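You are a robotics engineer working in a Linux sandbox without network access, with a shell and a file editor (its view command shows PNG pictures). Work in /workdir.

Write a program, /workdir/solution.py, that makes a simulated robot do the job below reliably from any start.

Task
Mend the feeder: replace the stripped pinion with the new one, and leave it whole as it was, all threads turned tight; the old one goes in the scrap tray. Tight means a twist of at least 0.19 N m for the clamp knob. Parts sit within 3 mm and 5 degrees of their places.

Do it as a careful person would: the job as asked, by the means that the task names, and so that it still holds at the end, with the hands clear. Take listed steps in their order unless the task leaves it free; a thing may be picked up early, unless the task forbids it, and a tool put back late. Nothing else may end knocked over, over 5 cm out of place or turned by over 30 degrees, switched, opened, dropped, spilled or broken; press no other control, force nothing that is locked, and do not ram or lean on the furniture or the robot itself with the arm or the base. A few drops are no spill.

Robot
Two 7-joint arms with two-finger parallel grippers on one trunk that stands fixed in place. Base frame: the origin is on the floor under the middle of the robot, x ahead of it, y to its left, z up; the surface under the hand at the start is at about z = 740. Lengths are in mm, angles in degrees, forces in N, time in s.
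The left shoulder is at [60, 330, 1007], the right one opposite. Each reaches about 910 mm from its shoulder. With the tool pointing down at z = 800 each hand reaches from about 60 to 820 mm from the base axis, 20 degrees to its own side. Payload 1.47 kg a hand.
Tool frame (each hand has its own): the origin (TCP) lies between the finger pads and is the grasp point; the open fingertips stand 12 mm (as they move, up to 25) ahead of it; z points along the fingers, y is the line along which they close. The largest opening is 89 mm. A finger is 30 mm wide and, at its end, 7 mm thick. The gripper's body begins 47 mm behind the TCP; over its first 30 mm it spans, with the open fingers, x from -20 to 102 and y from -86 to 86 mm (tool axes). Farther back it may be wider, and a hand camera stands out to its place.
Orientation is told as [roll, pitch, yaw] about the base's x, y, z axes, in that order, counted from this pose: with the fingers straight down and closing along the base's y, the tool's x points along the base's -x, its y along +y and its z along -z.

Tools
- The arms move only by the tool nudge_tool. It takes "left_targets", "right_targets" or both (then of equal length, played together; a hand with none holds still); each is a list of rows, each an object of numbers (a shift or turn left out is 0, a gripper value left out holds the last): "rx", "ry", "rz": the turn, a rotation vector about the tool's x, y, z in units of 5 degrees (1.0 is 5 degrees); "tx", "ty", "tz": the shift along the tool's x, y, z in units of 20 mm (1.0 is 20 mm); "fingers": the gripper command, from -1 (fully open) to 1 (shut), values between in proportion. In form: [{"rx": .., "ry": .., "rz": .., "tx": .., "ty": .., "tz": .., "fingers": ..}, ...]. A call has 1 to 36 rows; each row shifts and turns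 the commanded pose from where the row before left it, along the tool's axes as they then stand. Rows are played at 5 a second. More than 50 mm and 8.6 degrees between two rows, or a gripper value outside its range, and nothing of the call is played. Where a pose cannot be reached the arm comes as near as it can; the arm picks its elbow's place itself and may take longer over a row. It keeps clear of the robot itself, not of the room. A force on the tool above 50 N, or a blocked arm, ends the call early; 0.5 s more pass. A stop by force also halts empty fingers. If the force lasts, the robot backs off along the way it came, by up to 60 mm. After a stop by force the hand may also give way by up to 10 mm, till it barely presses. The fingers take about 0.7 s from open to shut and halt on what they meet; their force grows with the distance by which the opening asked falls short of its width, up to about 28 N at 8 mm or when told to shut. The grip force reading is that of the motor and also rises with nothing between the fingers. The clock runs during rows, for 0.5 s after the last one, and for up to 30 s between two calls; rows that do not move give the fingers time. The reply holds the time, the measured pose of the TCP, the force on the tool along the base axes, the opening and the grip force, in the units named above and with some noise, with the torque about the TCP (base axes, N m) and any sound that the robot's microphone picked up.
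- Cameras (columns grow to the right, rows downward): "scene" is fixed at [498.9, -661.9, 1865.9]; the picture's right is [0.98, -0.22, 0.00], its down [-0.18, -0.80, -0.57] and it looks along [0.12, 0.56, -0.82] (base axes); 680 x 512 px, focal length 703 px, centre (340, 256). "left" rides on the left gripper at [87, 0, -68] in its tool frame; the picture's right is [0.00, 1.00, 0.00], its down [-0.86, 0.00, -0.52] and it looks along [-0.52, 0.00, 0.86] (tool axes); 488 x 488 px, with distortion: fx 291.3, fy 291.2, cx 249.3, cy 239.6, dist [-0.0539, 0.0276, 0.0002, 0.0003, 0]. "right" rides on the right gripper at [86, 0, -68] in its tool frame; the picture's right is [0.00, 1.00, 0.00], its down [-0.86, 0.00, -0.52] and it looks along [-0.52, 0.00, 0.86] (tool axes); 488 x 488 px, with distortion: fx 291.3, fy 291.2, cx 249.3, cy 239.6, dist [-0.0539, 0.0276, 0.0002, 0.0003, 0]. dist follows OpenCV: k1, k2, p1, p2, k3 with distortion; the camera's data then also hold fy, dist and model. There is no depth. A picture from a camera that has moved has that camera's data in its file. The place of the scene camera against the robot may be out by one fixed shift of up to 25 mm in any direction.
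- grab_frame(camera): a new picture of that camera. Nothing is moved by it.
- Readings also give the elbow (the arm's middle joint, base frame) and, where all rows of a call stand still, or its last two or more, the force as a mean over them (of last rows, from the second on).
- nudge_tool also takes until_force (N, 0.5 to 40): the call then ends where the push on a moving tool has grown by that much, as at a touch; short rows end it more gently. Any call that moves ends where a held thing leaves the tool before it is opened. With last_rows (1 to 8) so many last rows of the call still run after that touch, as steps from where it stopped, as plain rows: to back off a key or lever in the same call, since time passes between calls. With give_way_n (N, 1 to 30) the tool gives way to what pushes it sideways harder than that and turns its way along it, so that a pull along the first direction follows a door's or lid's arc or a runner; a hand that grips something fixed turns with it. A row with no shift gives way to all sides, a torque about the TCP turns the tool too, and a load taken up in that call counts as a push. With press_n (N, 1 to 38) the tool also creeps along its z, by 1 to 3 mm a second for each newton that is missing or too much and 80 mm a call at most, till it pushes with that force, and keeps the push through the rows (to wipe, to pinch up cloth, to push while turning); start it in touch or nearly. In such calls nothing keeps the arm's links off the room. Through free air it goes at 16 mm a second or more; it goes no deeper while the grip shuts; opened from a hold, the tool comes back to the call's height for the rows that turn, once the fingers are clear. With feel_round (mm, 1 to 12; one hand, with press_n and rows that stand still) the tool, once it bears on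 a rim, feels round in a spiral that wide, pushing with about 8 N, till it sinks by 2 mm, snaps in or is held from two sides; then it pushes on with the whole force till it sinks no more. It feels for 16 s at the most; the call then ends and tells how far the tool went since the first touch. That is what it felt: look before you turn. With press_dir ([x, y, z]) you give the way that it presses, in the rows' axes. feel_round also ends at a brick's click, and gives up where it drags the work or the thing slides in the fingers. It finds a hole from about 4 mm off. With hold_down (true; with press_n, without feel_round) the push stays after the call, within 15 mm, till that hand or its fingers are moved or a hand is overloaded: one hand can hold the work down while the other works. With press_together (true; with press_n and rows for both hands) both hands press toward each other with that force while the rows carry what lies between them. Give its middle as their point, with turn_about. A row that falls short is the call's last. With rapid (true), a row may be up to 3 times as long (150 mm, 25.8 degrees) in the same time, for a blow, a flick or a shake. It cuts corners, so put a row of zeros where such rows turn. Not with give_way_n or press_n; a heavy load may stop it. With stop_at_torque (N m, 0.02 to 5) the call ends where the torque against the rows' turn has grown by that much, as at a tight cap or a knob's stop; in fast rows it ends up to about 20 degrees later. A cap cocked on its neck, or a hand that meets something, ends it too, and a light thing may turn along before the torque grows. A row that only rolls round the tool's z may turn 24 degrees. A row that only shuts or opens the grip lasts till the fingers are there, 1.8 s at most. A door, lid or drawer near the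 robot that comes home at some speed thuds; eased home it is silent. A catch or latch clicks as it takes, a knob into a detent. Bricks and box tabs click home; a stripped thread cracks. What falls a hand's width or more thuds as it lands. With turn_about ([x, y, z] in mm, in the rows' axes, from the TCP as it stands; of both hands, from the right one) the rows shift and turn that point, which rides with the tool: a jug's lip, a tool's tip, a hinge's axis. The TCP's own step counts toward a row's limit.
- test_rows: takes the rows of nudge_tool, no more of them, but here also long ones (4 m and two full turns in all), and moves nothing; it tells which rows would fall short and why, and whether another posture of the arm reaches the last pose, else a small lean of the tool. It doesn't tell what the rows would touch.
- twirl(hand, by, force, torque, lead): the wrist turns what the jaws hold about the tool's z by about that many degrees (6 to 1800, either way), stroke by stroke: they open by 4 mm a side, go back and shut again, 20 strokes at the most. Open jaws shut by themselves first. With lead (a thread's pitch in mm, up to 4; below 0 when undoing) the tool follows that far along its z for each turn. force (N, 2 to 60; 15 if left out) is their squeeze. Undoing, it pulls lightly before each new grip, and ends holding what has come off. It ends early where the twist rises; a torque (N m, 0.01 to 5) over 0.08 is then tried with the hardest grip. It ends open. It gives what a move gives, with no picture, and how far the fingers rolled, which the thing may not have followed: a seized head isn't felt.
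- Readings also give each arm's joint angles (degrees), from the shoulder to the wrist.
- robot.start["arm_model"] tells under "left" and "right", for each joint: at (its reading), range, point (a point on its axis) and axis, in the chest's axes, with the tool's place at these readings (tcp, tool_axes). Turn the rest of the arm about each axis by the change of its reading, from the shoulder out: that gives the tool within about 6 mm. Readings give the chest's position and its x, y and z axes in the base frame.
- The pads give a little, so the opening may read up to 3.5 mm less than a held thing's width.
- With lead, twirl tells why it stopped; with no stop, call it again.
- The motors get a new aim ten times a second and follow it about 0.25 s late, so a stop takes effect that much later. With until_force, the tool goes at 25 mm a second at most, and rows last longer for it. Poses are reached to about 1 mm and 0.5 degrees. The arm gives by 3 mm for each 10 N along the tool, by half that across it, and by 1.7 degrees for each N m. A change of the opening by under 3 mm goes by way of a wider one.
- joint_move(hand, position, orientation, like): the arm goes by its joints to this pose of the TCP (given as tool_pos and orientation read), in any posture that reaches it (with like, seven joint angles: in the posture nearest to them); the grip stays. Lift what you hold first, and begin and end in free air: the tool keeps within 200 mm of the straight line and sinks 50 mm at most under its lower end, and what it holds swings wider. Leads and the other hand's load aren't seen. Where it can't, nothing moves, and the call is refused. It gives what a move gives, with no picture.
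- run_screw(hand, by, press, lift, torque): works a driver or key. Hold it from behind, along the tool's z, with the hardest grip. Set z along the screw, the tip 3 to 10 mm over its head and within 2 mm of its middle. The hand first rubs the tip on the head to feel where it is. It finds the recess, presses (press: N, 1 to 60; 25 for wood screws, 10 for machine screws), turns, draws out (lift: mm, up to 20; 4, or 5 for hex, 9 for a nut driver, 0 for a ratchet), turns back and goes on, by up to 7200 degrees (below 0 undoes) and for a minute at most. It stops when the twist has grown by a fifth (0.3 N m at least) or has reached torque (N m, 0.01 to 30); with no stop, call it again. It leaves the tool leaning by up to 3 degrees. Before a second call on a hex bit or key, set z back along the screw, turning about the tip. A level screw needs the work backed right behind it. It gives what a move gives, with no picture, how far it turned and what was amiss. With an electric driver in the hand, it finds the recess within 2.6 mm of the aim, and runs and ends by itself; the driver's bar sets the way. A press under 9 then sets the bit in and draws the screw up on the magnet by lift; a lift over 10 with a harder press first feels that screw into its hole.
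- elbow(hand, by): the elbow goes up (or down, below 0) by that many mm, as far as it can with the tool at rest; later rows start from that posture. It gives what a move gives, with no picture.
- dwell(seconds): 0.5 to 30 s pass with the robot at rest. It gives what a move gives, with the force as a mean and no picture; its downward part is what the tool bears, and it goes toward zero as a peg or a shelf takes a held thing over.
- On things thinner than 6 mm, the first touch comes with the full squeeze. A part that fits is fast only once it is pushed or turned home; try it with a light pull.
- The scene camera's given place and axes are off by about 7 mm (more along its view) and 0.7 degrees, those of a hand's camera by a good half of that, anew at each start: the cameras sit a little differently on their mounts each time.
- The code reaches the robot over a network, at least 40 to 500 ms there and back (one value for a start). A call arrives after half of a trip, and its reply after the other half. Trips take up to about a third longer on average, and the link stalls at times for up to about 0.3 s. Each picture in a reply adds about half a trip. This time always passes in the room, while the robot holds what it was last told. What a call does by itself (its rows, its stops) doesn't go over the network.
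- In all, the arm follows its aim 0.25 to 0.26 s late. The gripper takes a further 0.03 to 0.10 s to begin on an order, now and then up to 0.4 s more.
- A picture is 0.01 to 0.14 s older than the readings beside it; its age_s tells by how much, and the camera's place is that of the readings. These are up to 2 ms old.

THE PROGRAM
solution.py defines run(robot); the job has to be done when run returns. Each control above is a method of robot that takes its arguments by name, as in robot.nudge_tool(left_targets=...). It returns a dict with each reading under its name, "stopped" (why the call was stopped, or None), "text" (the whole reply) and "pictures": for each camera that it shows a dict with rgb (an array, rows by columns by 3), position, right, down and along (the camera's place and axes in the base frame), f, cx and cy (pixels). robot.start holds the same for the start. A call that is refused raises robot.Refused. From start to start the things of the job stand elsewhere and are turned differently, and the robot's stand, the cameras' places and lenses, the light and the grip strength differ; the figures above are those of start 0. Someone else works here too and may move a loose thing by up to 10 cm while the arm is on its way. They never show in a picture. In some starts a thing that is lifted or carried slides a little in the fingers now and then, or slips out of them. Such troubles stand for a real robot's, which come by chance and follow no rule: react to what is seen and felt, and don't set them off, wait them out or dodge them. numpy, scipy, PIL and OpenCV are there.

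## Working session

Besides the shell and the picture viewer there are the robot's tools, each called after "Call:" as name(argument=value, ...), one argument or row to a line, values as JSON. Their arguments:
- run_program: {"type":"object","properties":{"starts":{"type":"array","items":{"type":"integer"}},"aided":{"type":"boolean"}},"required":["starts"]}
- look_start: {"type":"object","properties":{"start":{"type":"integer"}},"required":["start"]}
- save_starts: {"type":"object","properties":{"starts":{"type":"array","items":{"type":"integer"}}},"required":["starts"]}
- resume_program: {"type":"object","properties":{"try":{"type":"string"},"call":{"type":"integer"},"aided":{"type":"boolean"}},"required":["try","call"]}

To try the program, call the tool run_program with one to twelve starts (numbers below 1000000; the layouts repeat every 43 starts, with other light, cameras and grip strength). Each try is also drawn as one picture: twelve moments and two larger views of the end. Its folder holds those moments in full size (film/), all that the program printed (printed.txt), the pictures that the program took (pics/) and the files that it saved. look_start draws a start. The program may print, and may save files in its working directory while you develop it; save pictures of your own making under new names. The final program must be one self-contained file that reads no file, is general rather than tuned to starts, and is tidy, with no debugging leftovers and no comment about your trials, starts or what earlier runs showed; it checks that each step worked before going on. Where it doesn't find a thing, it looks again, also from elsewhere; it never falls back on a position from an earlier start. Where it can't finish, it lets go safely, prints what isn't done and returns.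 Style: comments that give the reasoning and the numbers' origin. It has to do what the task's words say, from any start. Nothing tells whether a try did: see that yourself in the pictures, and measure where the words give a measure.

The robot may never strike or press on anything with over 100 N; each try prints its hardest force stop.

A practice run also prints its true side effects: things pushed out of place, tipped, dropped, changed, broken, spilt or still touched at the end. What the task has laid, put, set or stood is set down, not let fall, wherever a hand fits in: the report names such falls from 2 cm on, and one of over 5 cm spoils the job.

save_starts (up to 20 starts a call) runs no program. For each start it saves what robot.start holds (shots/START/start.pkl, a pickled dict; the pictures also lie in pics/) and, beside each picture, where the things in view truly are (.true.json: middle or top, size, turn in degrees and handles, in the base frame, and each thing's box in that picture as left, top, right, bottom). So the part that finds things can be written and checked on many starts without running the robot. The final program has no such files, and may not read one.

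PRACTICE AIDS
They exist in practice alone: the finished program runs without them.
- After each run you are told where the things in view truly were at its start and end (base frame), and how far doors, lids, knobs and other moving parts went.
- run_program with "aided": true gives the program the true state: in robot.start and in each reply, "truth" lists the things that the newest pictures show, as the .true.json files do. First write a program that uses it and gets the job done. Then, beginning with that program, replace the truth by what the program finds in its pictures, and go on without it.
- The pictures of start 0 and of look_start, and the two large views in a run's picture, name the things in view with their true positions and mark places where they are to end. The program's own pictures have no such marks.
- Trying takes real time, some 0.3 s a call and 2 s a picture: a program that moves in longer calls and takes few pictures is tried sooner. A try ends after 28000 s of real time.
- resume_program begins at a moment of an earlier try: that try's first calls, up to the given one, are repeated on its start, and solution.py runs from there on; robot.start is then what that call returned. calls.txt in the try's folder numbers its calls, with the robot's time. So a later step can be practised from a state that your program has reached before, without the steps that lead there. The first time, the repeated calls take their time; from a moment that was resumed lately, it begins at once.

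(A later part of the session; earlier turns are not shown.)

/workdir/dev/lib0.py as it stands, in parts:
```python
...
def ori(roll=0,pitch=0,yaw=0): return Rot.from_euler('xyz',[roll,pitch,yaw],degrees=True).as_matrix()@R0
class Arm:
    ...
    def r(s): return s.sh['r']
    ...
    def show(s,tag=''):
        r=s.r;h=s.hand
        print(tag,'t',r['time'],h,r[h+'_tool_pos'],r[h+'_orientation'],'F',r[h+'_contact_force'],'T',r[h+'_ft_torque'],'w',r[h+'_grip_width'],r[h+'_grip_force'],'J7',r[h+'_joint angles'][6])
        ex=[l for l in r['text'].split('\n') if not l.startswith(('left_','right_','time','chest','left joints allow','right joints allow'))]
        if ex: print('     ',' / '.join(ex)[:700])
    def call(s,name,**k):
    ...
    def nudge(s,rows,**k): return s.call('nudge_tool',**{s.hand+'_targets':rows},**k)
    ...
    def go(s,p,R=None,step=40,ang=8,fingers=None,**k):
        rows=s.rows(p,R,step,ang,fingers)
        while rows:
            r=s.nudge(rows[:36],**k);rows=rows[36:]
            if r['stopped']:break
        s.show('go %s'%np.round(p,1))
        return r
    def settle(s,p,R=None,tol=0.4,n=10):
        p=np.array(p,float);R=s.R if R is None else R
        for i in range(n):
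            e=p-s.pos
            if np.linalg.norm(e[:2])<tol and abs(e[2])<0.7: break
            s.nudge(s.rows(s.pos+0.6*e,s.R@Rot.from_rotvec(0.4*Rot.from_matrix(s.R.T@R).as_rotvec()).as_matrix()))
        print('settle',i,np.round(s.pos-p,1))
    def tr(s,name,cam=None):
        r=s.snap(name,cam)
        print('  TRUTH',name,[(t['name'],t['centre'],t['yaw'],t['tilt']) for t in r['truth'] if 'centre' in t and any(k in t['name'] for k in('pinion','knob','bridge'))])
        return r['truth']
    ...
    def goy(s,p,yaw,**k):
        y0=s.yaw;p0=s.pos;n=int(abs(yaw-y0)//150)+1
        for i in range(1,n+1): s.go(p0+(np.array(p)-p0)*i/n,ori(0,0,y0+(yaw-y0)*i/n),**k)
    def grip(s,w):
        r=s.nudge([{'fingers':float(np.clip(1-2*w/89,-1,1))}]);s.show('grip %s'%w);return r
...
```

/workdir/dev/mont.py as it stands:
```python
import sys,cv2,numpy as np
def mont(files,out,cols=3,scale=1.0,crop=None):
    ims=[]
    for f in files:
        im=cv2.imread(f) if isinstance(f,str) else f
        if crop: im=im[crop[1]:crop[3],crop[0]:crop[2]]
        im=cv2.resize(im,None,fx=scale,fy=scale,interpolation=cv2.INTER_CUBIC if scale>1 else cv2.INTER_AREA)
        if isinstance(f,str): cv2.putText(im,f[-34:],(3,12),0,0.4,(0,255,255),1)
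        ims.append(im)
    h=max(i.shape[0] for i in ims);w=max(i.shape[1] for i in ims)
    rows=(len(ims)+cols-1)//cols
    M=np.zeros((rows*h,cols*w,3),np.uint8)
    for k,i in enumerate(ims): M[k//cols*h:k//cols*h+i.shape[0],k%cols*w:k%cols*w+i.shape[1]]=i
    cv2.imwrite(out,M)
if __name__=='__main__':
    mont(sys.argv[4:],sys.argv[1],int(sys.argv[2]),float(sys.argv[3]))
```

```bash
cd /workdir; d=$(ls -d runs/* | tail -1); cat $d/log.txt | cut -c1-330 | sed 's/clamp //g; s/\.0,/,/g; s/the commanded pose.*//' | grep -v '^go.* 900\]'; python3 dev/mont.py dev/m1.png 3 1.4 $d/{k0,c2,e4,f0,f2,f3}.png; python3 dev/mont.py dev/m2.png 3 1.4 $d/g{0,1,2,3,4,5}.png
```

```text
go [656.  115.4 910.7] t 284.4 left [654.5, 115.8, 911.9] [-0.5, 0.1, -30.2] F [0, -0.6, -0.1] T [0, -0.04, 0.01] w 26.1 27.7 J7 160.5
go [577.2 157.9 906. ] t 288.1 left [577, 157.1, 906.4] [0.1, 0.2, -150.0] F [-0.2, 0.5, -0.8] T [-0.01, -0.02, 0.0] w 26.1 28.1 J7 46.7
go [500. 200. 900.] t 291.8 left [500.6, 199.6, 899.7] [0.2, 0, 90.3] F [-0.3, -1.2, -0.5] T [0, -0.02, -0.02] w 26.1 27.6 J7 -73.3
  TRUTH k0 [('new pinion', [538, 52, 753.0], 97, 0), ('gear bridge', [655, 50, 836.0], -90, 0), ('knob', [501, 199, 872.0], -152, 1), ('knob', [655, -16, 843.0], -90, 0), ('stripped pinion', [655, 80, 811.0], -90, 0)]
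go [500 200 790] t 294.0 left [499, 200.9, 789.1] [0.1, 0.1, 89.9] F [-0.3, 0, 0.1] T [-0.01, 0, 0.02] w 26.1 27.7 J7 -73.2
go [500 200 765] t 298.2 left [501.3, 201.3, 775.8] [0.1, 0, 89.9] F [-0.2, 0.8, 0.5] T [0, -0.03, -0.02] w 26.1 28.2 J7 -73.2
      stopped in row 18 (left hand): the force on the tool changed by as much as was asked; 
grip 40 t 299.3 left [501.4, 201.3, 775.8] [0.1, 0.1, 89.9] F [0.4, 0.8, 0.4] T [0.02, 0.01, 0.04] w 39.4 0.2 J7 -73.2
go [500 200 800] t 300.2 left [498.2, 199.2, 800.9] [0.1, 0.1, 89.9] F [0.4, 0, 0.8] T [0, -0.01, 0.0] w 39.4 0.0 J7 -73.0
  TRUTH c2 [('new pinion', [538, 52, 753.0], 97, 0), ('gear bridge', [655, 50, 836.0], -90, 0), ('knob', [501, 201, 748.0], -153, 0), ('knob', [655, -16, 843.0], -90, 0), ('stripped pinion', [655, 80, 811.0], -90, 0)]
go [655.  -16.  870.5] t 306.9 left [655.5, -16.8, 869.3] [-0.1, 0.1, 90.0] F [-0.2, -0.2, 0.1] T [-0.01, -0.03, 0.04] w 39.4 0.1 J7 -57.4
settle 9 [0.4 0.7 0.9]
twirl t 381.6 left [655.1, -15.6, 873.2] [-0.5, -0.4, -40.0] F [1, 1, -0.6] T [0, -0.01, 0.01] w 37.8 0.0 J7 162.3
      fingers rolled: -950.0 / strokes: 6
  TRUTH d0 [('new pinion', [538, 52, 753.0], 97, 0), ('gear bridge', [655, 50, 836.0], -90, 0), ('knob', [501, 201, 748.0], -153, 0), ('knob', [655, -16, 846.0], 141, 0), ('stripped pinion', [655, 80, 811.0], -90, 0)]
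twirl t 457.4 left [654.9, -15.7, 875.9] [0.1, -0.7, -39.1] F [0.3, -0.3, 0.6] T [0.01, 0.01, 0.01] w 37.8 0.1 J7 163.9
      fingers rolled: -900.0 / strokes: 6
  TRUTH d1 [('new pinion', [538, 52, 753.0], 97, 0), ('gear bridge', [655, 50, 836.0], -90, 0), ('knob', [501, 201, 748.0], -153, 0), ('knob', [655, -16, 848.0], -39, 0), ('stripped pinion', [655, 80, 811.0], -90, 0)]
twirl t 488.7 left [654.4, -16.6, 883.7] [0.5, -0.7, -49.5] F [0.4, -0.1, -0.6] T [0.03, 0, -0.03] w 24.9 27.9 J7 154.4
      fingers rolled: -350.0 / strokes: 3 / stopped: it has come off its thread and is still held
  TRUTH d2 [('new pinion', [538, 52, 753.0], 97, 0), ('gear bridge', [655, 50, 836.0], -90, 0), ('knob', [501, 201, 748.0], -153, 0), ('knob', [654, -16, 856.0], -50, 0), ('stripped pinion', [655, 80, 811.0], -90, 0)]
go [654.4 -16.6 913.7] t 491.7 left [655, -15.6, 911.5] [0.6, -0.7, -49.5] F [0, 0.2, -0.7] T [0.02, -0.02, 0.0] w 24.9 27.7 J7 154.7
go [577.5 122.2 905.8] t 495.2 left [576.5, 120.9, 907.3] [-0.1, 0, -159.8] F [-0.9, 0.5, 0.3] T [0.02, -0.01, -0.02] w 24.9 27.4 J7 41.1
go [500. 260. 900.] t 498.7 left [500.6, 259.6, 899.2] [-0.2, 0.1, 90.2] F [-0.4, 0.2, -1.4] T [0.03, 0, 0.01] w 24.9 28.6 J7 -80.9
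go [500 260 790] t 500.6 left [498.9, 261.3, 792.0] [0, 0.1, 90.2] F [0.7, 1.2, -0.4] T [0.02, 0, 0.0] w 24.9 27.9 J7 -81.3
go [500 260 765] t 504.7 left [498.9, 261, 776.1] [0, 0.1, 90.2] F [0.4, 0, 0.7] T [0.02, 0, -0.01] w 24.9 28.0 J7 -81.2
      stopped in row 17 (left hand): the force on the tool changed by as much as was asked; 
grip 40 t 505.8 left [498.9, 261, 776.1] [0, 0.1, 90.1] F [-1.1, 0.8, -0.1] T [-0.04, 0.01, 0.01] w 40.0 0.0 J7 -81.2
go [500 260 820] t 506.9 left [498.3, 259.1, 820.7] [0.1, 0, 89.9] F [-0.7, -0.5, 0.2] T [0, -0.03, 0.01] w 40.0 0.0 J7 -81.0
  TRUTH e2 [('new pinion', [538, 52, 753.0], 97, 0), ('gear bridge', [655, 50, 836.0], -90, 0), ('knob', [501, 201, 748.0], -153, 0), ('knob', [499, 261, 748.0], 90, 0), ('stripped pinion', [655, 80, 811.0], -90, 0)]
  TRUTH e3 [('new pinion', [538, 52, 753.0], 97, 0), ('gear bridge', [655, 50, 836.0], -90, 0), ('knob', [501, 201, 748.0], -153, 0), ('knob', [499, 261, 748.0], 90, 0), ('stripped pinion', [655, 80, 811.0], -90, 0)]
go [655.  50. 890.] t 515.3 left [652.9, 50.8, 888.1] [-0.2, 0.1, 179.9] F [0, 0.3, 0.1] T [-0.03, 0, 0.01] w 40.0 0.0 J7 21.9
  TRUTH e4 [('new pinion', [538, 52, 753.0], 97, 0), ('gear bridge', [655, 50, 836.0], -90, 0), ('knob', [501, 201, 748.0], -153, 0), ('knob', [499, 261, 748.0], 90, 0), ('stripped pinion', [655, 80, 811.0], -90, 0)]
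go [620.  50. 890.] t 516.6 left [620.8, 51.5, 890.7] [0.3, -0.1, 180.0] F [1.3, -1.1, 0.2] T [0.04, 0.01, -0.02] w 40.0 0.1 J7 22.8
  TRUTH e5 [('new pinion', [538, 52, 753.0], 97, 0), ('gear bridge', [655, 50, 836.0], -90, 0), ('knob', [501, 201, 748.0], -153, 0), ('knob', [499, 261, 748.0], 90, 0), ('stripped pinion', [655, 80, 811.0], -90, 0)]
go [655.  50. 890.] t 520.0 left [655.2, 47.1, 889.0] [0, -0.1, 90.0] F [0.7, 0.2, -0.7] T [0, 0.02, 0.01] w 40.0 0.1 J7 -62.6
go [655  50 855] t 522.1 left [655.6, 51, 855.2] [0, -0.2, 90.2] F [-0.5, -0.7, -0.6] T [0.02, 0, -0.01] w 40.0 0.1 J7 -62.5
settle 1 [0.3 0.  0.1]
grip 0 t 524.1 left [655.1, 49.9, 854.9] [0, -0.2, 89.8] F [-0.3, 0.1, 0.5] T [0.02, 0, 0.05] w 25.6 27.9 J7 -62.8
  TRUTH f0 [('new pinion', [538, 52, 753.0], 97, 0), ('gear bridge', [655, 50, 836.0], -90, 0), ('knob', [501, 201, 748.0], -153, 0), ('knob', [499, 261, 748.0], 90, 0), ('stripped pinion', [655, 80, 811.0], -90, 0)]
go [655.1  49.9 884.9] t 528.0 left [654.1, 50.7, 884.5] [-0.2, -0.1, 89.9] F [0.1, 0.5, -0.3] T [-0.04, -0.01, 0.02] w 25.6 27.7 J7 -62.8
  TRUTH f1 [('new pinion', [538, 52, 753.0], 97, 0), ('gear bridge', [654, 51, 866.0], -90, 1), ('knob', [501, 201, 748.0], -153, 0), ('knob', [499, 261, 748.0], 90, 0), ('stripped pinion', [655, 80, 811.0], -90, 0)]
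  TRUTH f2 [('new pinion', [538, 52, 753.0], 97, 0), ('gear bridge', [498, 49, 882.0], -90, 1), ('knob', [501, 201, 748.0], -153, 0), ('knob', [499, 261, 748.0], 90, 0), ('stripped pinion', [655, 80, 811.0], -90, 0)]
go [430  50 790] t 532.4 left [430.9, 52, 791.7] [0.1, 0.3, 89.9] F [0.6, -0.2, 0.1] T [0, 0.04, 0.0] w 25.6 27.8 J7 -50.2
go [430  50 760] t 537.9 left [431.9, 48.7, 767.3] [0.1, 0.1, 89.9] F [0.4, -0.5, 0.7] T [0.05, -0.01, -0.01] w 25.6 28.4 J7 -48.9
      stopped in row 24 (left hand): the force on the tool changed by as much as was asked; 
grip 40 t 539.0 left [431.9, 48.7, 767.3] [0.1, 0.2, 89.9] F [-0.2, -0.7, -0.1] T [-0.01, -0.02, -0.04] w 40.2 0.1 J7 -48.9
go [430  50 820] t 540.9 left [429.6, 49.8, 821.4] [0.1, 0.2, 89.9] F [1.3, 0.3, -0.1] T [-0.01, -0.03, -0.05] w 40.2 0.1 J7 -50.6
  TRUTH f3 [('new pinion', [538, 52, 753.0], 97, 0), ('gear bridge', [432, 49, 748.0], -90, 0), ('knob', [501, 201, 748.0], -153, 0), ('knob', [499, 261, 748.0], 90, 0), ('stripped pinion', [655, 80, 811.0], -90, 0)]
go [655  80 870] t 545.7 left [654.4, 76.5, 867.7] [-0.1, -0.2, 89.8] F [-0.3, -0.1, 0.0] T [0, 0.03, 0.02] w 88.4 0.0 J7 -64.2
  TRUTH g0 [('new pinion', [538, 52, 753.0], 97, 0), ('gear bridge', [432, 49, 748.0], -90, 0), ('knob', [501, 201, 748.0], -153, 0), ('knob', [499, 261, 748.0], 90, 0), ('stripped pinion', [655, 80, 811.0], -90, 0)]
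go [655 150 865] t 547.1 left [653.8, 151, 864.4] [0.2, -0.1, 89.9] F [0.2, 1.1, -0.7] T [0.01, 0, -0.04] w 88.4 0.1 J7 -70.9
  TRUTH g1 [('new pinion', [538, 52, 753.0], 97, 0), ('gear bridge', [432, 49, 748.0], -90, 0), ('knob', [501, 201, 748.0], -153, 0), ('knob', [499, 261, 748.0], 90, 0), ('stripped pinion', [655, 80, 811.0], -90, 0)]
go [655.  80. 865.] t 550.8 left [658.2, 81.3, 867.4] [0, 0, -179.7] F [0.7, 0, -0.9] T [0.01, 0.02, 0.02] w 88.4 0.2 J7 19.7
  TRUTH g2 [('new pinion', [538, 52, 753.0], 97, 0), ('gear bridge', [432, 49, 748.0], -90, 0), ('knob', [501, 201, 748.0], -153, 0), ('knob', [499, 261, 748.0], 90, 0), ('stripped pinion', [655, 80, 811.0], -90, 0)]
go [590.  80. 865.] t 552.3 left [588.9, 81.1, 863.8] [0, 0.2, 179.8] F [-0.5, -0.4, 0.5] T [0.03, -0.01, -0.01] w 88.4 0.1 J7 21.4
  TRUTH g3 [('new pinion', [538, 52, 753.0], 97, 0), ('gear bridge', [432, 49, 748.0], -90, 0), ('knob', [501, 201, 748.0], -153, 0), ('knob', [499, 261, 748.0], 90, 0), ('stripped pinion', [655, 80, 811.0], -90, 0)]
go [614.4  65.6 871.9] t 556.1 left [615, 65.9, 871.1] [-0.1, -0.1, 100.2] F [-0.1, -0.3, -0.3] T [-0.01, 0.01, -0.06] w 88.4 0.1 J7 -52.4
go [640.  50. 880.] t 559.0 left [640.6, 48.9, 879.8] [0, 0.1, 19.8] F [-0.1, -0.8, 0.1] T [0.01, 0.01, 0.04] w 88.4 0.0 J7 -127.0
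  TRUTH g4 [('new pinion', [538, 52, 753.0], 97, 0), ('gear bridge', [432, 49, 748.0], -90, 0), ('knob', [501, 201, 748.0], -153, 0), ('knob', [499, 261, 748.0], 90, 0), ('stripped pinion', [655, 80, 811.0], -90, 0)]
go [640  80 865] t 560.9 left [640.4, 80.2, 865.5] [-0.2, -29.7, 20.2] F [0.7, -0.3, -0.5] T [-0.04, 0.07, 0.01] w 88.4 0.0 J7 -99.2
  TRUTH g5 [('new pinion', [538, 52, 753.0], 97, 0), ('gear bridge', [432, 49, 748.0], -90, 0), ('knob', [501, 201, 748.0], -153, 0), ('knob', [499, 261, 748.0], 90, 0), ('stripped pinion', [655, 80, 811.0], -90, 0)]
  TRUTH g6 [('new pinion', [538, 52, 753.0], 97, 0), ('gear bridge', [432, 49, 748.0], -90, 0), ('knob', [501, 201, 748.0], -153, 0), ('knob', [499, 261, 748.0], 90, 0), ('stripped pinion', [655, 80, 811.0], -90, 0)]
```

View /workdir/dev/m1.png

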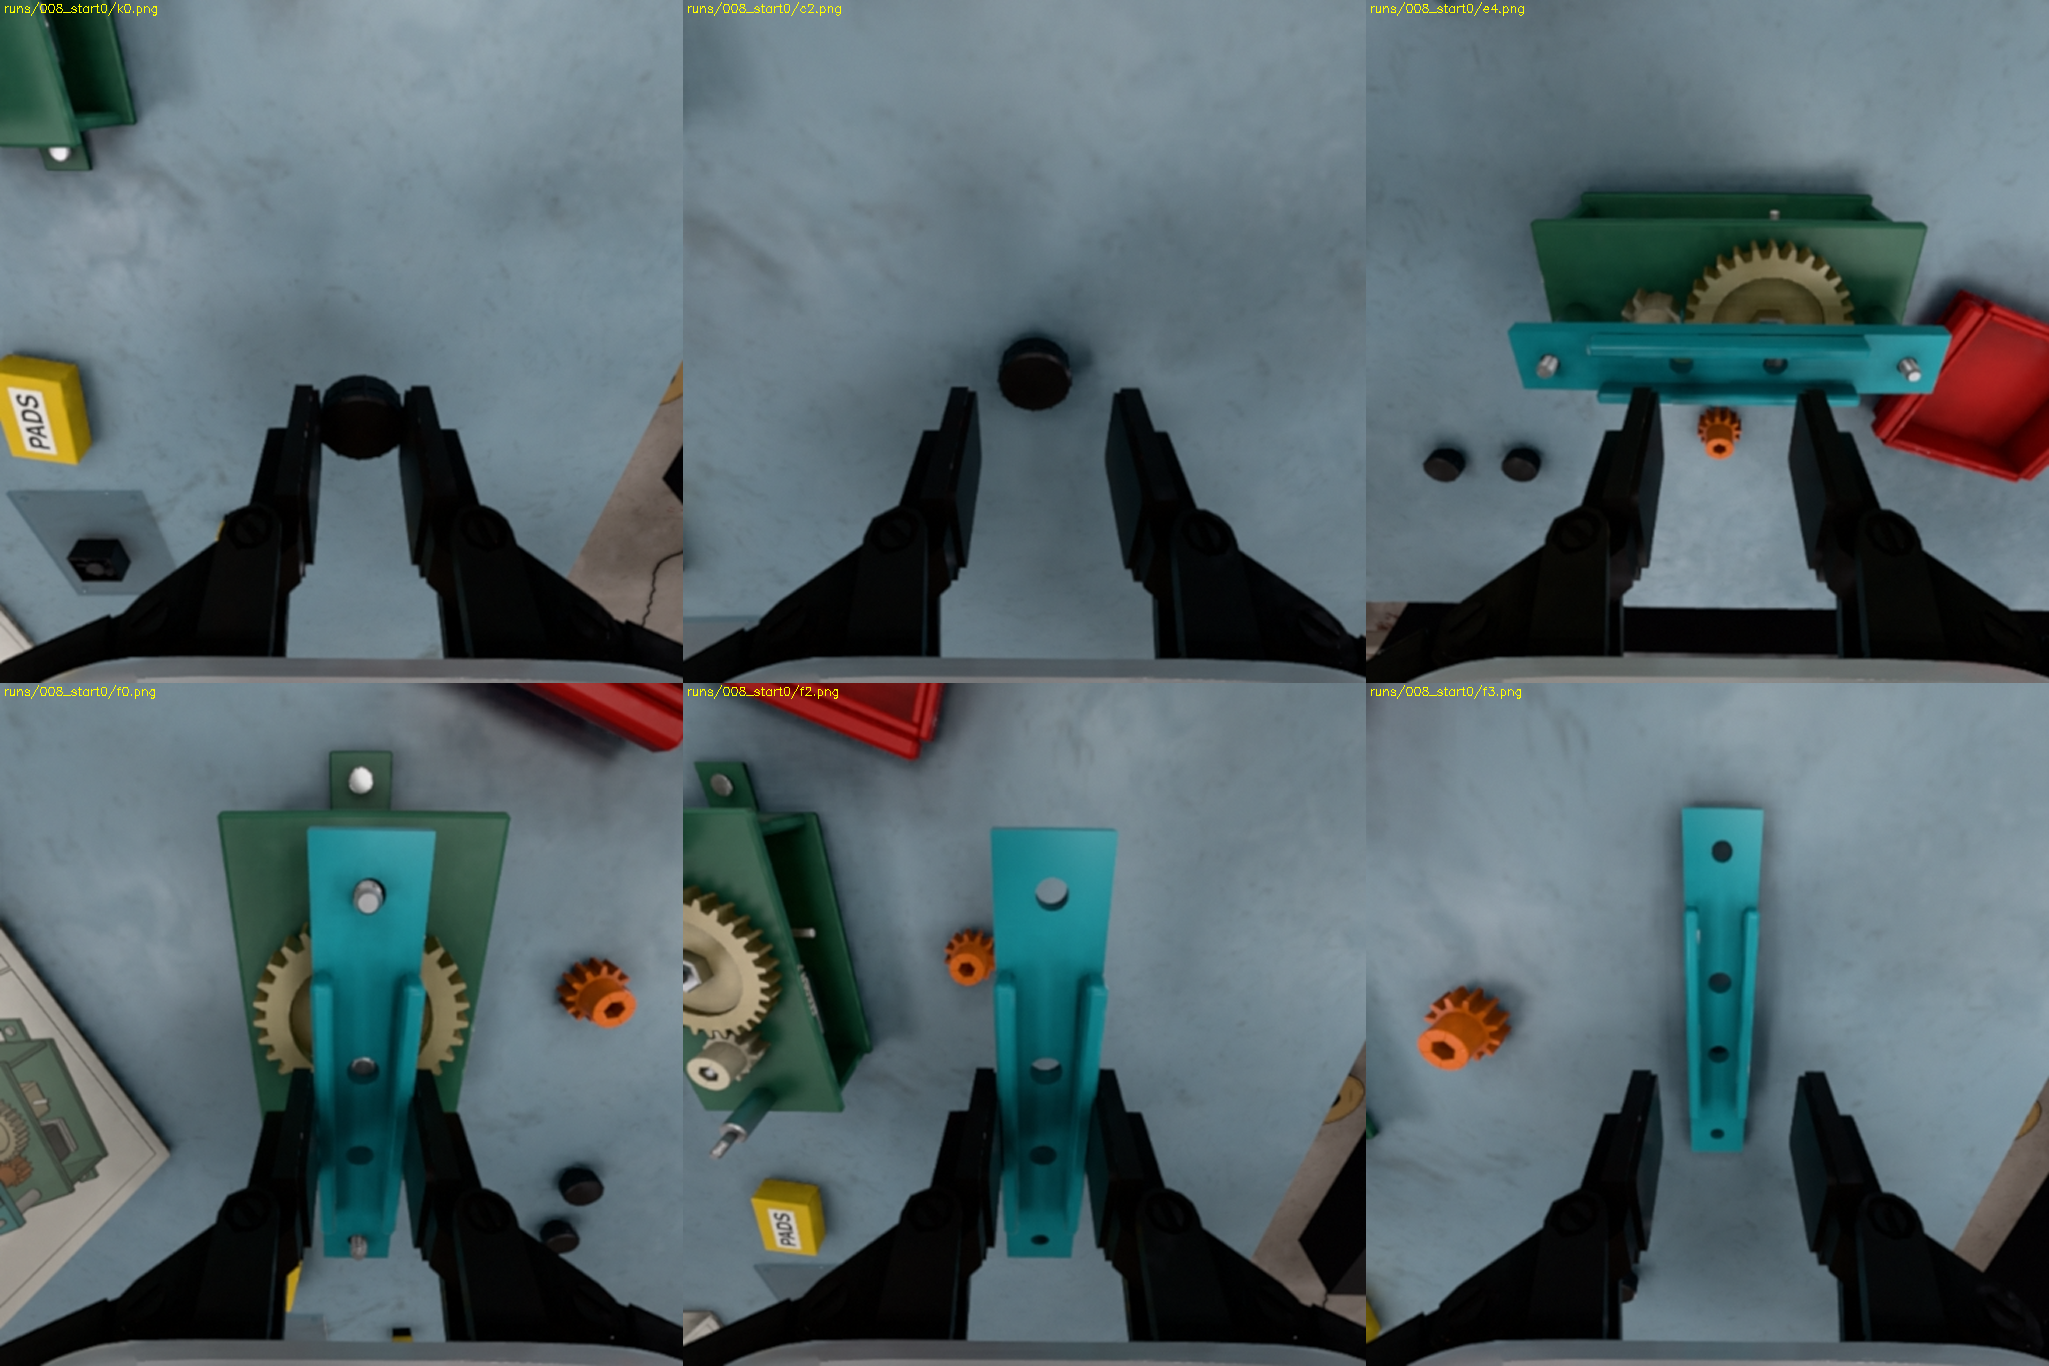

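View /workdir/dev/m2.png

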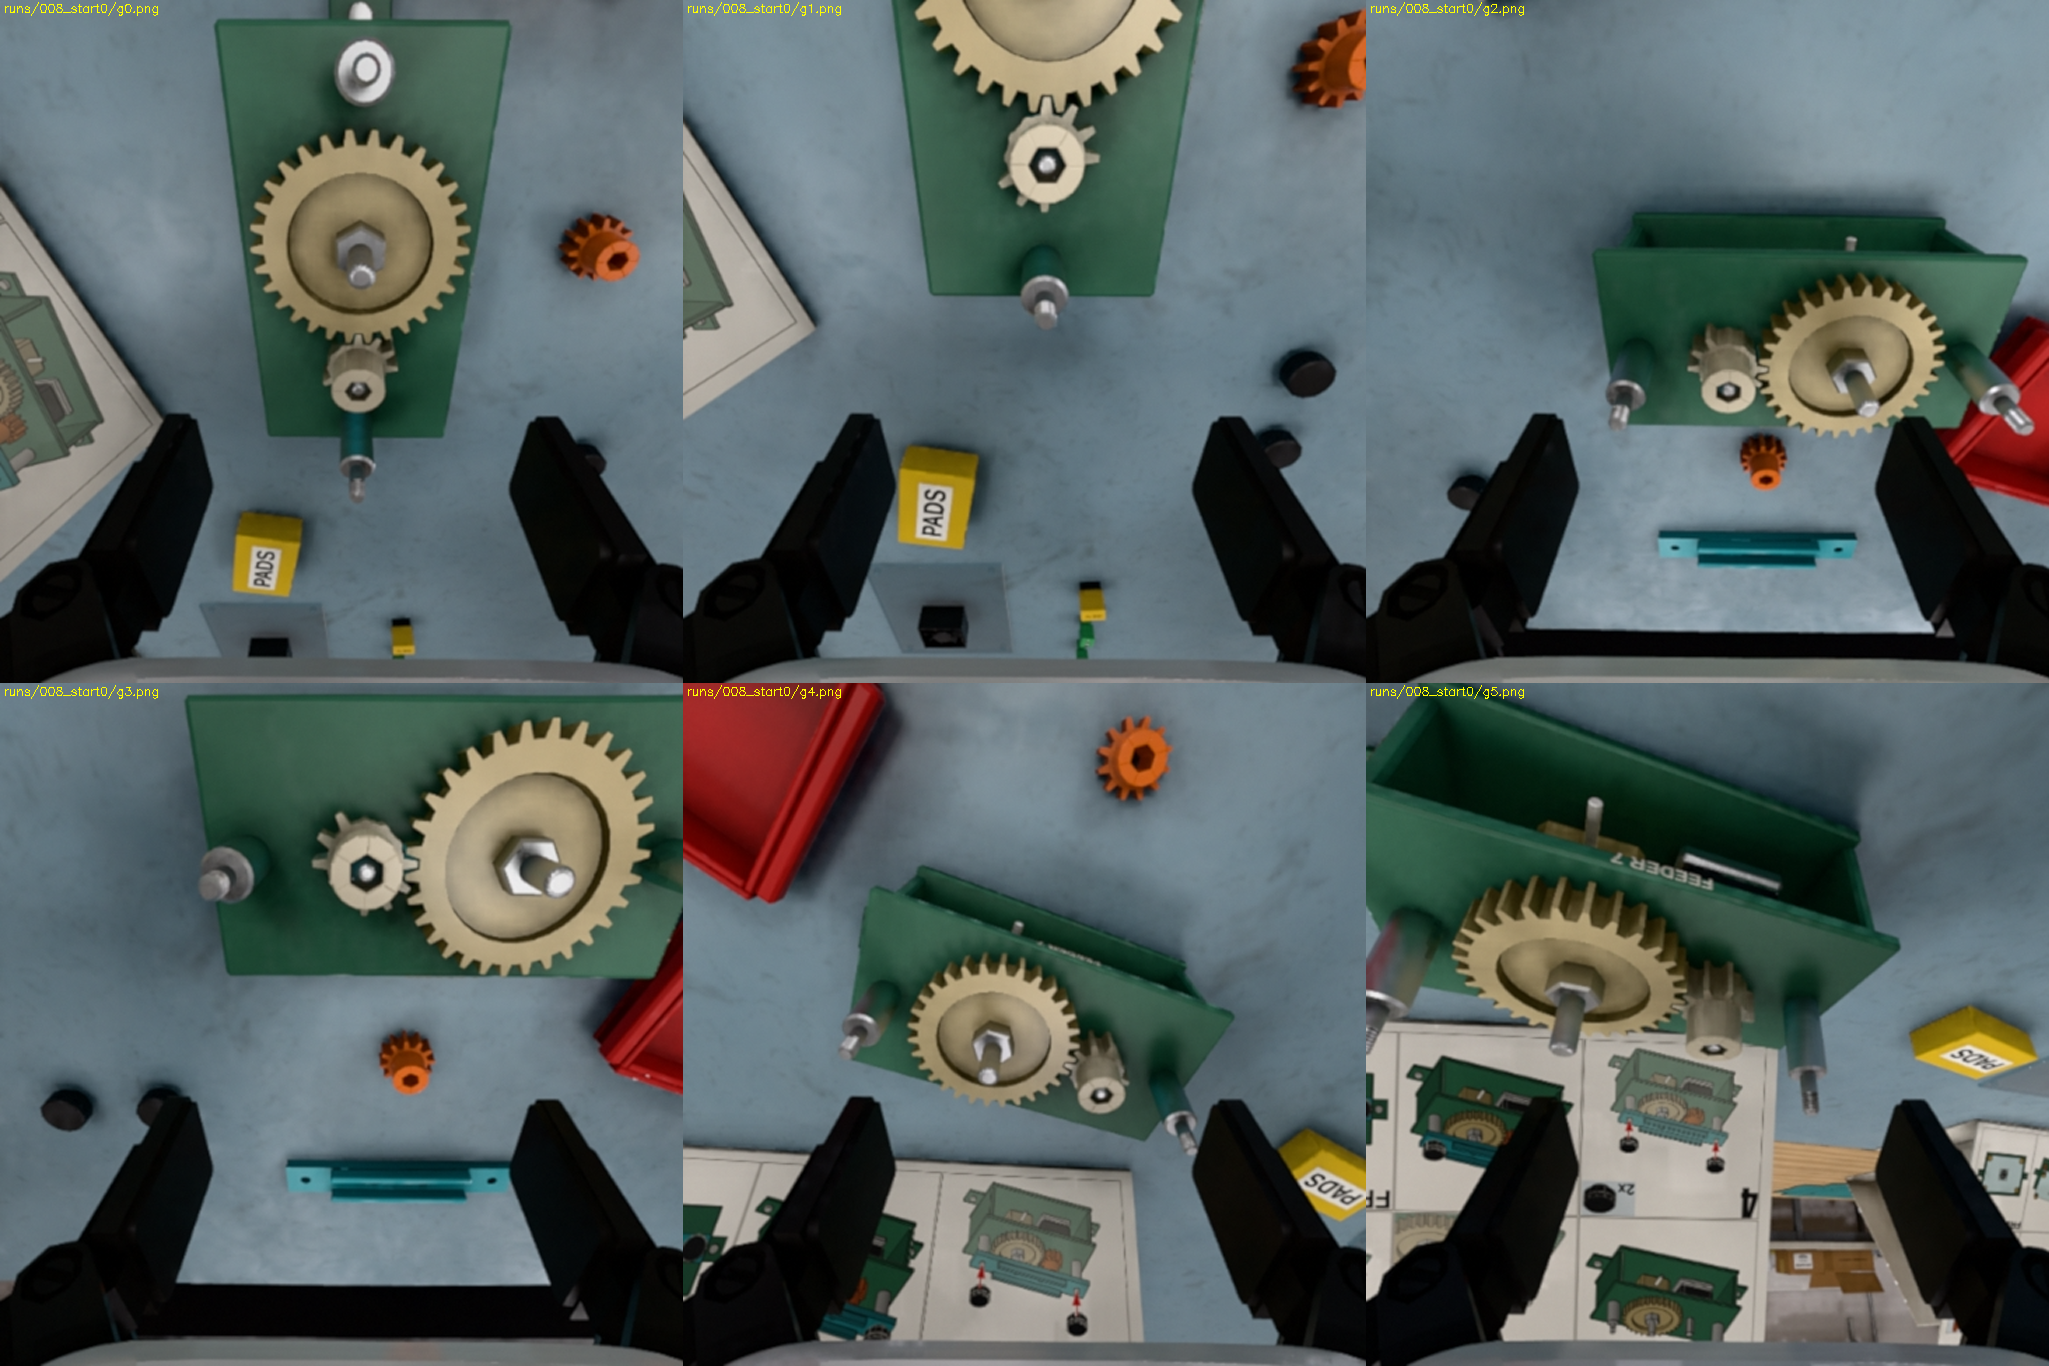

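```bash
cd /workdir; tail -4 runs/008_start0/calls.txt; python3 - <<'E'
s=open('dev/lib0.py').read()
s=s.replace("        s.show('go %s'%np.round(p,1))","        if r['stopped'] or k or 'reach' in r['text']: s.show('go %s'%np.round(p,1))")
s=s.replace("any(k in t['name'] for k in('pinion','knob','bridge'))","any(k in t['name'] for k in WHAT)")
s=s.replace("' / '.join(ex)[:700]","' / '.join(ex).split('; the commanded')[0][:500]")
s+="WHAT=('pinion',)\n"
open('dev/lib0.py','w').write(s)
E
cat dev/lib0.py > solution.py; cat >> solution.py <<'E'
def run(robot):
    sh={'r':robot.start};L=Arm(robot,'left',sh);Rr=Arm(robot,'right',sh)
    L.nudge([{}])
    Y=ori(0,0,90)
    L.go([640,80,890],ori(0,0,20))
    L.go([655,80,880],Y,fingers=0.25)
    L.go([655,80,839],Y,step=4,until_force=4);L.settle([655,80,839],Y)
    L.grip(0);L.tr('a0')
    L.go(L.pos+[0,0,30],step=2,until_force=15);L.tr('a1')
    L.go([655,80,910],Y)
    L.go([430,170,900],Y);L.tr('a2')
    L.go([430,170,795],Y,step=20)
    L.go([430,170,770],step=1,until_force=3)
    L.grip(40);L.go([430,170,820]);L.tr('a3')
    L.go([500,100,900],Y,fingers=-1)
    L.go([655,80,865],Y);L.tr('g0')
    L.go([655,150,858],Y);L.tr('g1')
    L.goy([655,80,865],180);L.tr('g2')
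    L.goy([590,80,865],180)
    L.goy([590,80,830],180);L.tr('g3')
    L.goy([590,80,890],180)
    L.goy([640,50,890],20)
    L.go([700,95,875],ori(0,-30,20));L.tr('g4')
    L.go([640,80,865],ori(0,-40,20));L.tr('g5')
    L.go([640,80,890],ori(0,0,20))
    L.go([538,52,880],Y)
    L.go([538,52,790],Y);L.tr('p0')
    L.go([538,120,790],Y);L.go([538,120,765],Y);L.tr('p1')
    L.go([538,120,820],Y)
    L.go([480,200,800],ori(0,-45,20));L.tr('p2')
    L.go([538,120,820],Y)
    L.go([538,52,810],Y,fingers=0.25)
    L.go([538,52,781],Y,step=4,until_force=4);L.settle([538,52,781],Y)
    L.grip(0);L.tr('p3')
    L.go([538,52,900],Y);L.tr('p4')
    L.go([655,80,900],Y)
E
```

```text
100 559.1 s grab_frame
101 560.9 s nudge_tool
102 561.1 s grab_frame
103 561.4 s grab_frame
```

Call:
resume_program(
  try="runs/008_start0",
  call=101,
  aided=true,
)

```text
start 0: the program ran to its end; ended at 643 s after 64 calls; force stops 0; side effects: fd pinion is still touched; picture: runs/009_start0/film.png
truly, at the start (base frame, mm): new pinion middle [538.0, 52.0, 753.0], turned 97.0 degrees; gear bridge middle [655.0, 50.0, 836.0], turned -90.0 degrees; clamp knob middle [655.0, 116.0, 843.0], turned -90.0 degrees; clamp knob middle [655.0, -16.0, 843.0], turned -90.0 degrees; stripped pinion middle [655.0, 80.0, 811.0], turned -90.0 degrees; scrap tray top [579.0, -123.0, 744.0], turned -110.0 degrees; scrap tray middle [579.0, -123.0, 755.0], turned -110.0 degrees; yellow relay middle [605.0, 445.0, 753.0], turned -84.0 degrees; pad packet middle [725.0, 310.0, 751.0], turned -100.0 degrees; clip packet middle [685.0, -410.0, 751.0], turned -1.0 degrees
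truly, at the end (base frame, mm): new pinion middle [655.0, 80.0, 869.0], turned 97.0 degrees; gear bridge middle [430.0, 47.0, 748.0], turned -89.0 degrees; clamp knob middle [501.0, 200.0, 748.0], turned -153.0 degrees; clamp knob middle [566.0, 253.0, 753.0], turned -149.0 degrees; stripped pinion middle [431.0, 169.0, 753.0], turned -90.0 degrees; scrap tray top [579.0, -123.0, 744.0], turned -110.0 degrees; scrap tray middle [579.0, -123.0, 755.0], turned -110.0 degrees; pad packet middle [725.0, 310.0, 751.0], turned -100.0 degrees; leaflet middle [928.0, 1.0, 873.0], turned -73.0 degrees; clip packet middle [685.0, -410.0, 751.0], turned -1.0 degrees
```

```bash
cd /workdir; d=$(ls -d runs/* | tail -1); cat $d/log.txt | cut -c1-330 | sed 's/clamp //g; s/\.0,/,/g' | grep -v 'TRUTH g'; python3 dev/mont.py dev/m1.png 4 1.0 $d/{a2,g0,g1,g3,g4,g5,p0,p1,p2,p3,p4,a3}.png
```

```text
go [655  80 839] t 566.0 left [655.8, 81.8, 840.1] [-0.1, 0.1, 89.6] F [0, 0, -0.4] T [-0.02, 0.06, -0.06] w 33.6 0.1 J7 -67.0
settle 9 [-0.1  0.2 -0.2]
grip 0 t 576.0 left [654.9, 80.1, 838.8] [0.2, -0.3, 89.8] F [-0.1, -0.4, -0.2] T [0.02, 0.02, 0.02] w 19.7 27.8 J7 -66.5
  TRUTH a0 [('new pinion', [538, 52, 753.0], 97, 0), ('stripped pinion', [655, 80, 811.0], -90, 0)]
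go [654.9  80.1 868.8] t 580.0 left [655.8, 80, 868.5] [-0.1, -0.1, 89.8] F [0.2, 0.3, 0.3] T [0.01, -0.03, 0.02] w 19.7 27.6 J7 -66.6
  TRUTH a1 [('new pinion', [538, 52, 753.0], 97, 0), ('stripped pinion', [656, 80, 841.0], -90, 0)]
  TRUTH a2 [('new pinion', [538, 52, 753.0], 97, 0), ('stripped pinion', [431, 170, 874.0], -90, 0)]
go [430 170 770] t 590.3 left [431.2, 169.6, 781.0] [-0.2, 0, 89.8] F [0.4, 0.2, -0.4] T [-0.02, 0.04, 0.01] w 19.7 27.9 J7 -65.9
      stopped in row 15 (left hand): the force on the tool changed by as much as was asked
grip 40 t 592.2 left [430.2, 170, 780.8] [-0.2, 0, 89.8] F [-0.1, 0.5, 0.6] T [-0.01, 0, 0.0] w 39.5 0.2 J7 -65.8
  TRUTH a3 [('new pinion', [538, 52, 753.0], 97, 0), ('stripped pinion', [431, 169, 753.0], -90, 0)]
  TRUTH p0 [('new pinion', [538, 52, 753.0], 97, 0), ('stripped pinion', [431, 169, 753.0], -90, 0)]
  TRUTH p1 [('new pinion', [538, 52, 753.0], 97, 0), ('stripped pinion', [431, 169, 753.0], -90, 0)]
  TRUTH p2 [('new pinion', [538, 52, 753.0], 97, 0), ('stripped pinion', [431, 169, 753.0], -90, 0)]
go [538  52 781] t 635.3 left [538.3, 49.7, 780.1] [0, 0.1, 90.1] F [0, -0.6, -0.2] T [0, 0, -0.02] w 33.6 0.1 J7 -58.7
settle 3 [ 0.3  0.  -0.2]
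grip 0 t 639.1 left [538.2, 52, 780.7] [0, 0.1, 90.1] F [0, 0.2, -0.2] T [0.01, -0.01, 0.0] w 19.5 28.2 J7 -58.9
  TRUTH p3 [('new pinion', [538, 52, 753.0], 97, 0), ('stripped pinion', [431, 169, 753.0], -90, 0)]
  TRUTH p4 [('new pinion', [537, 54, 874.0], 96, 0), ('stripped pinion', [431, 169, 753.0], -90, 0)]
```

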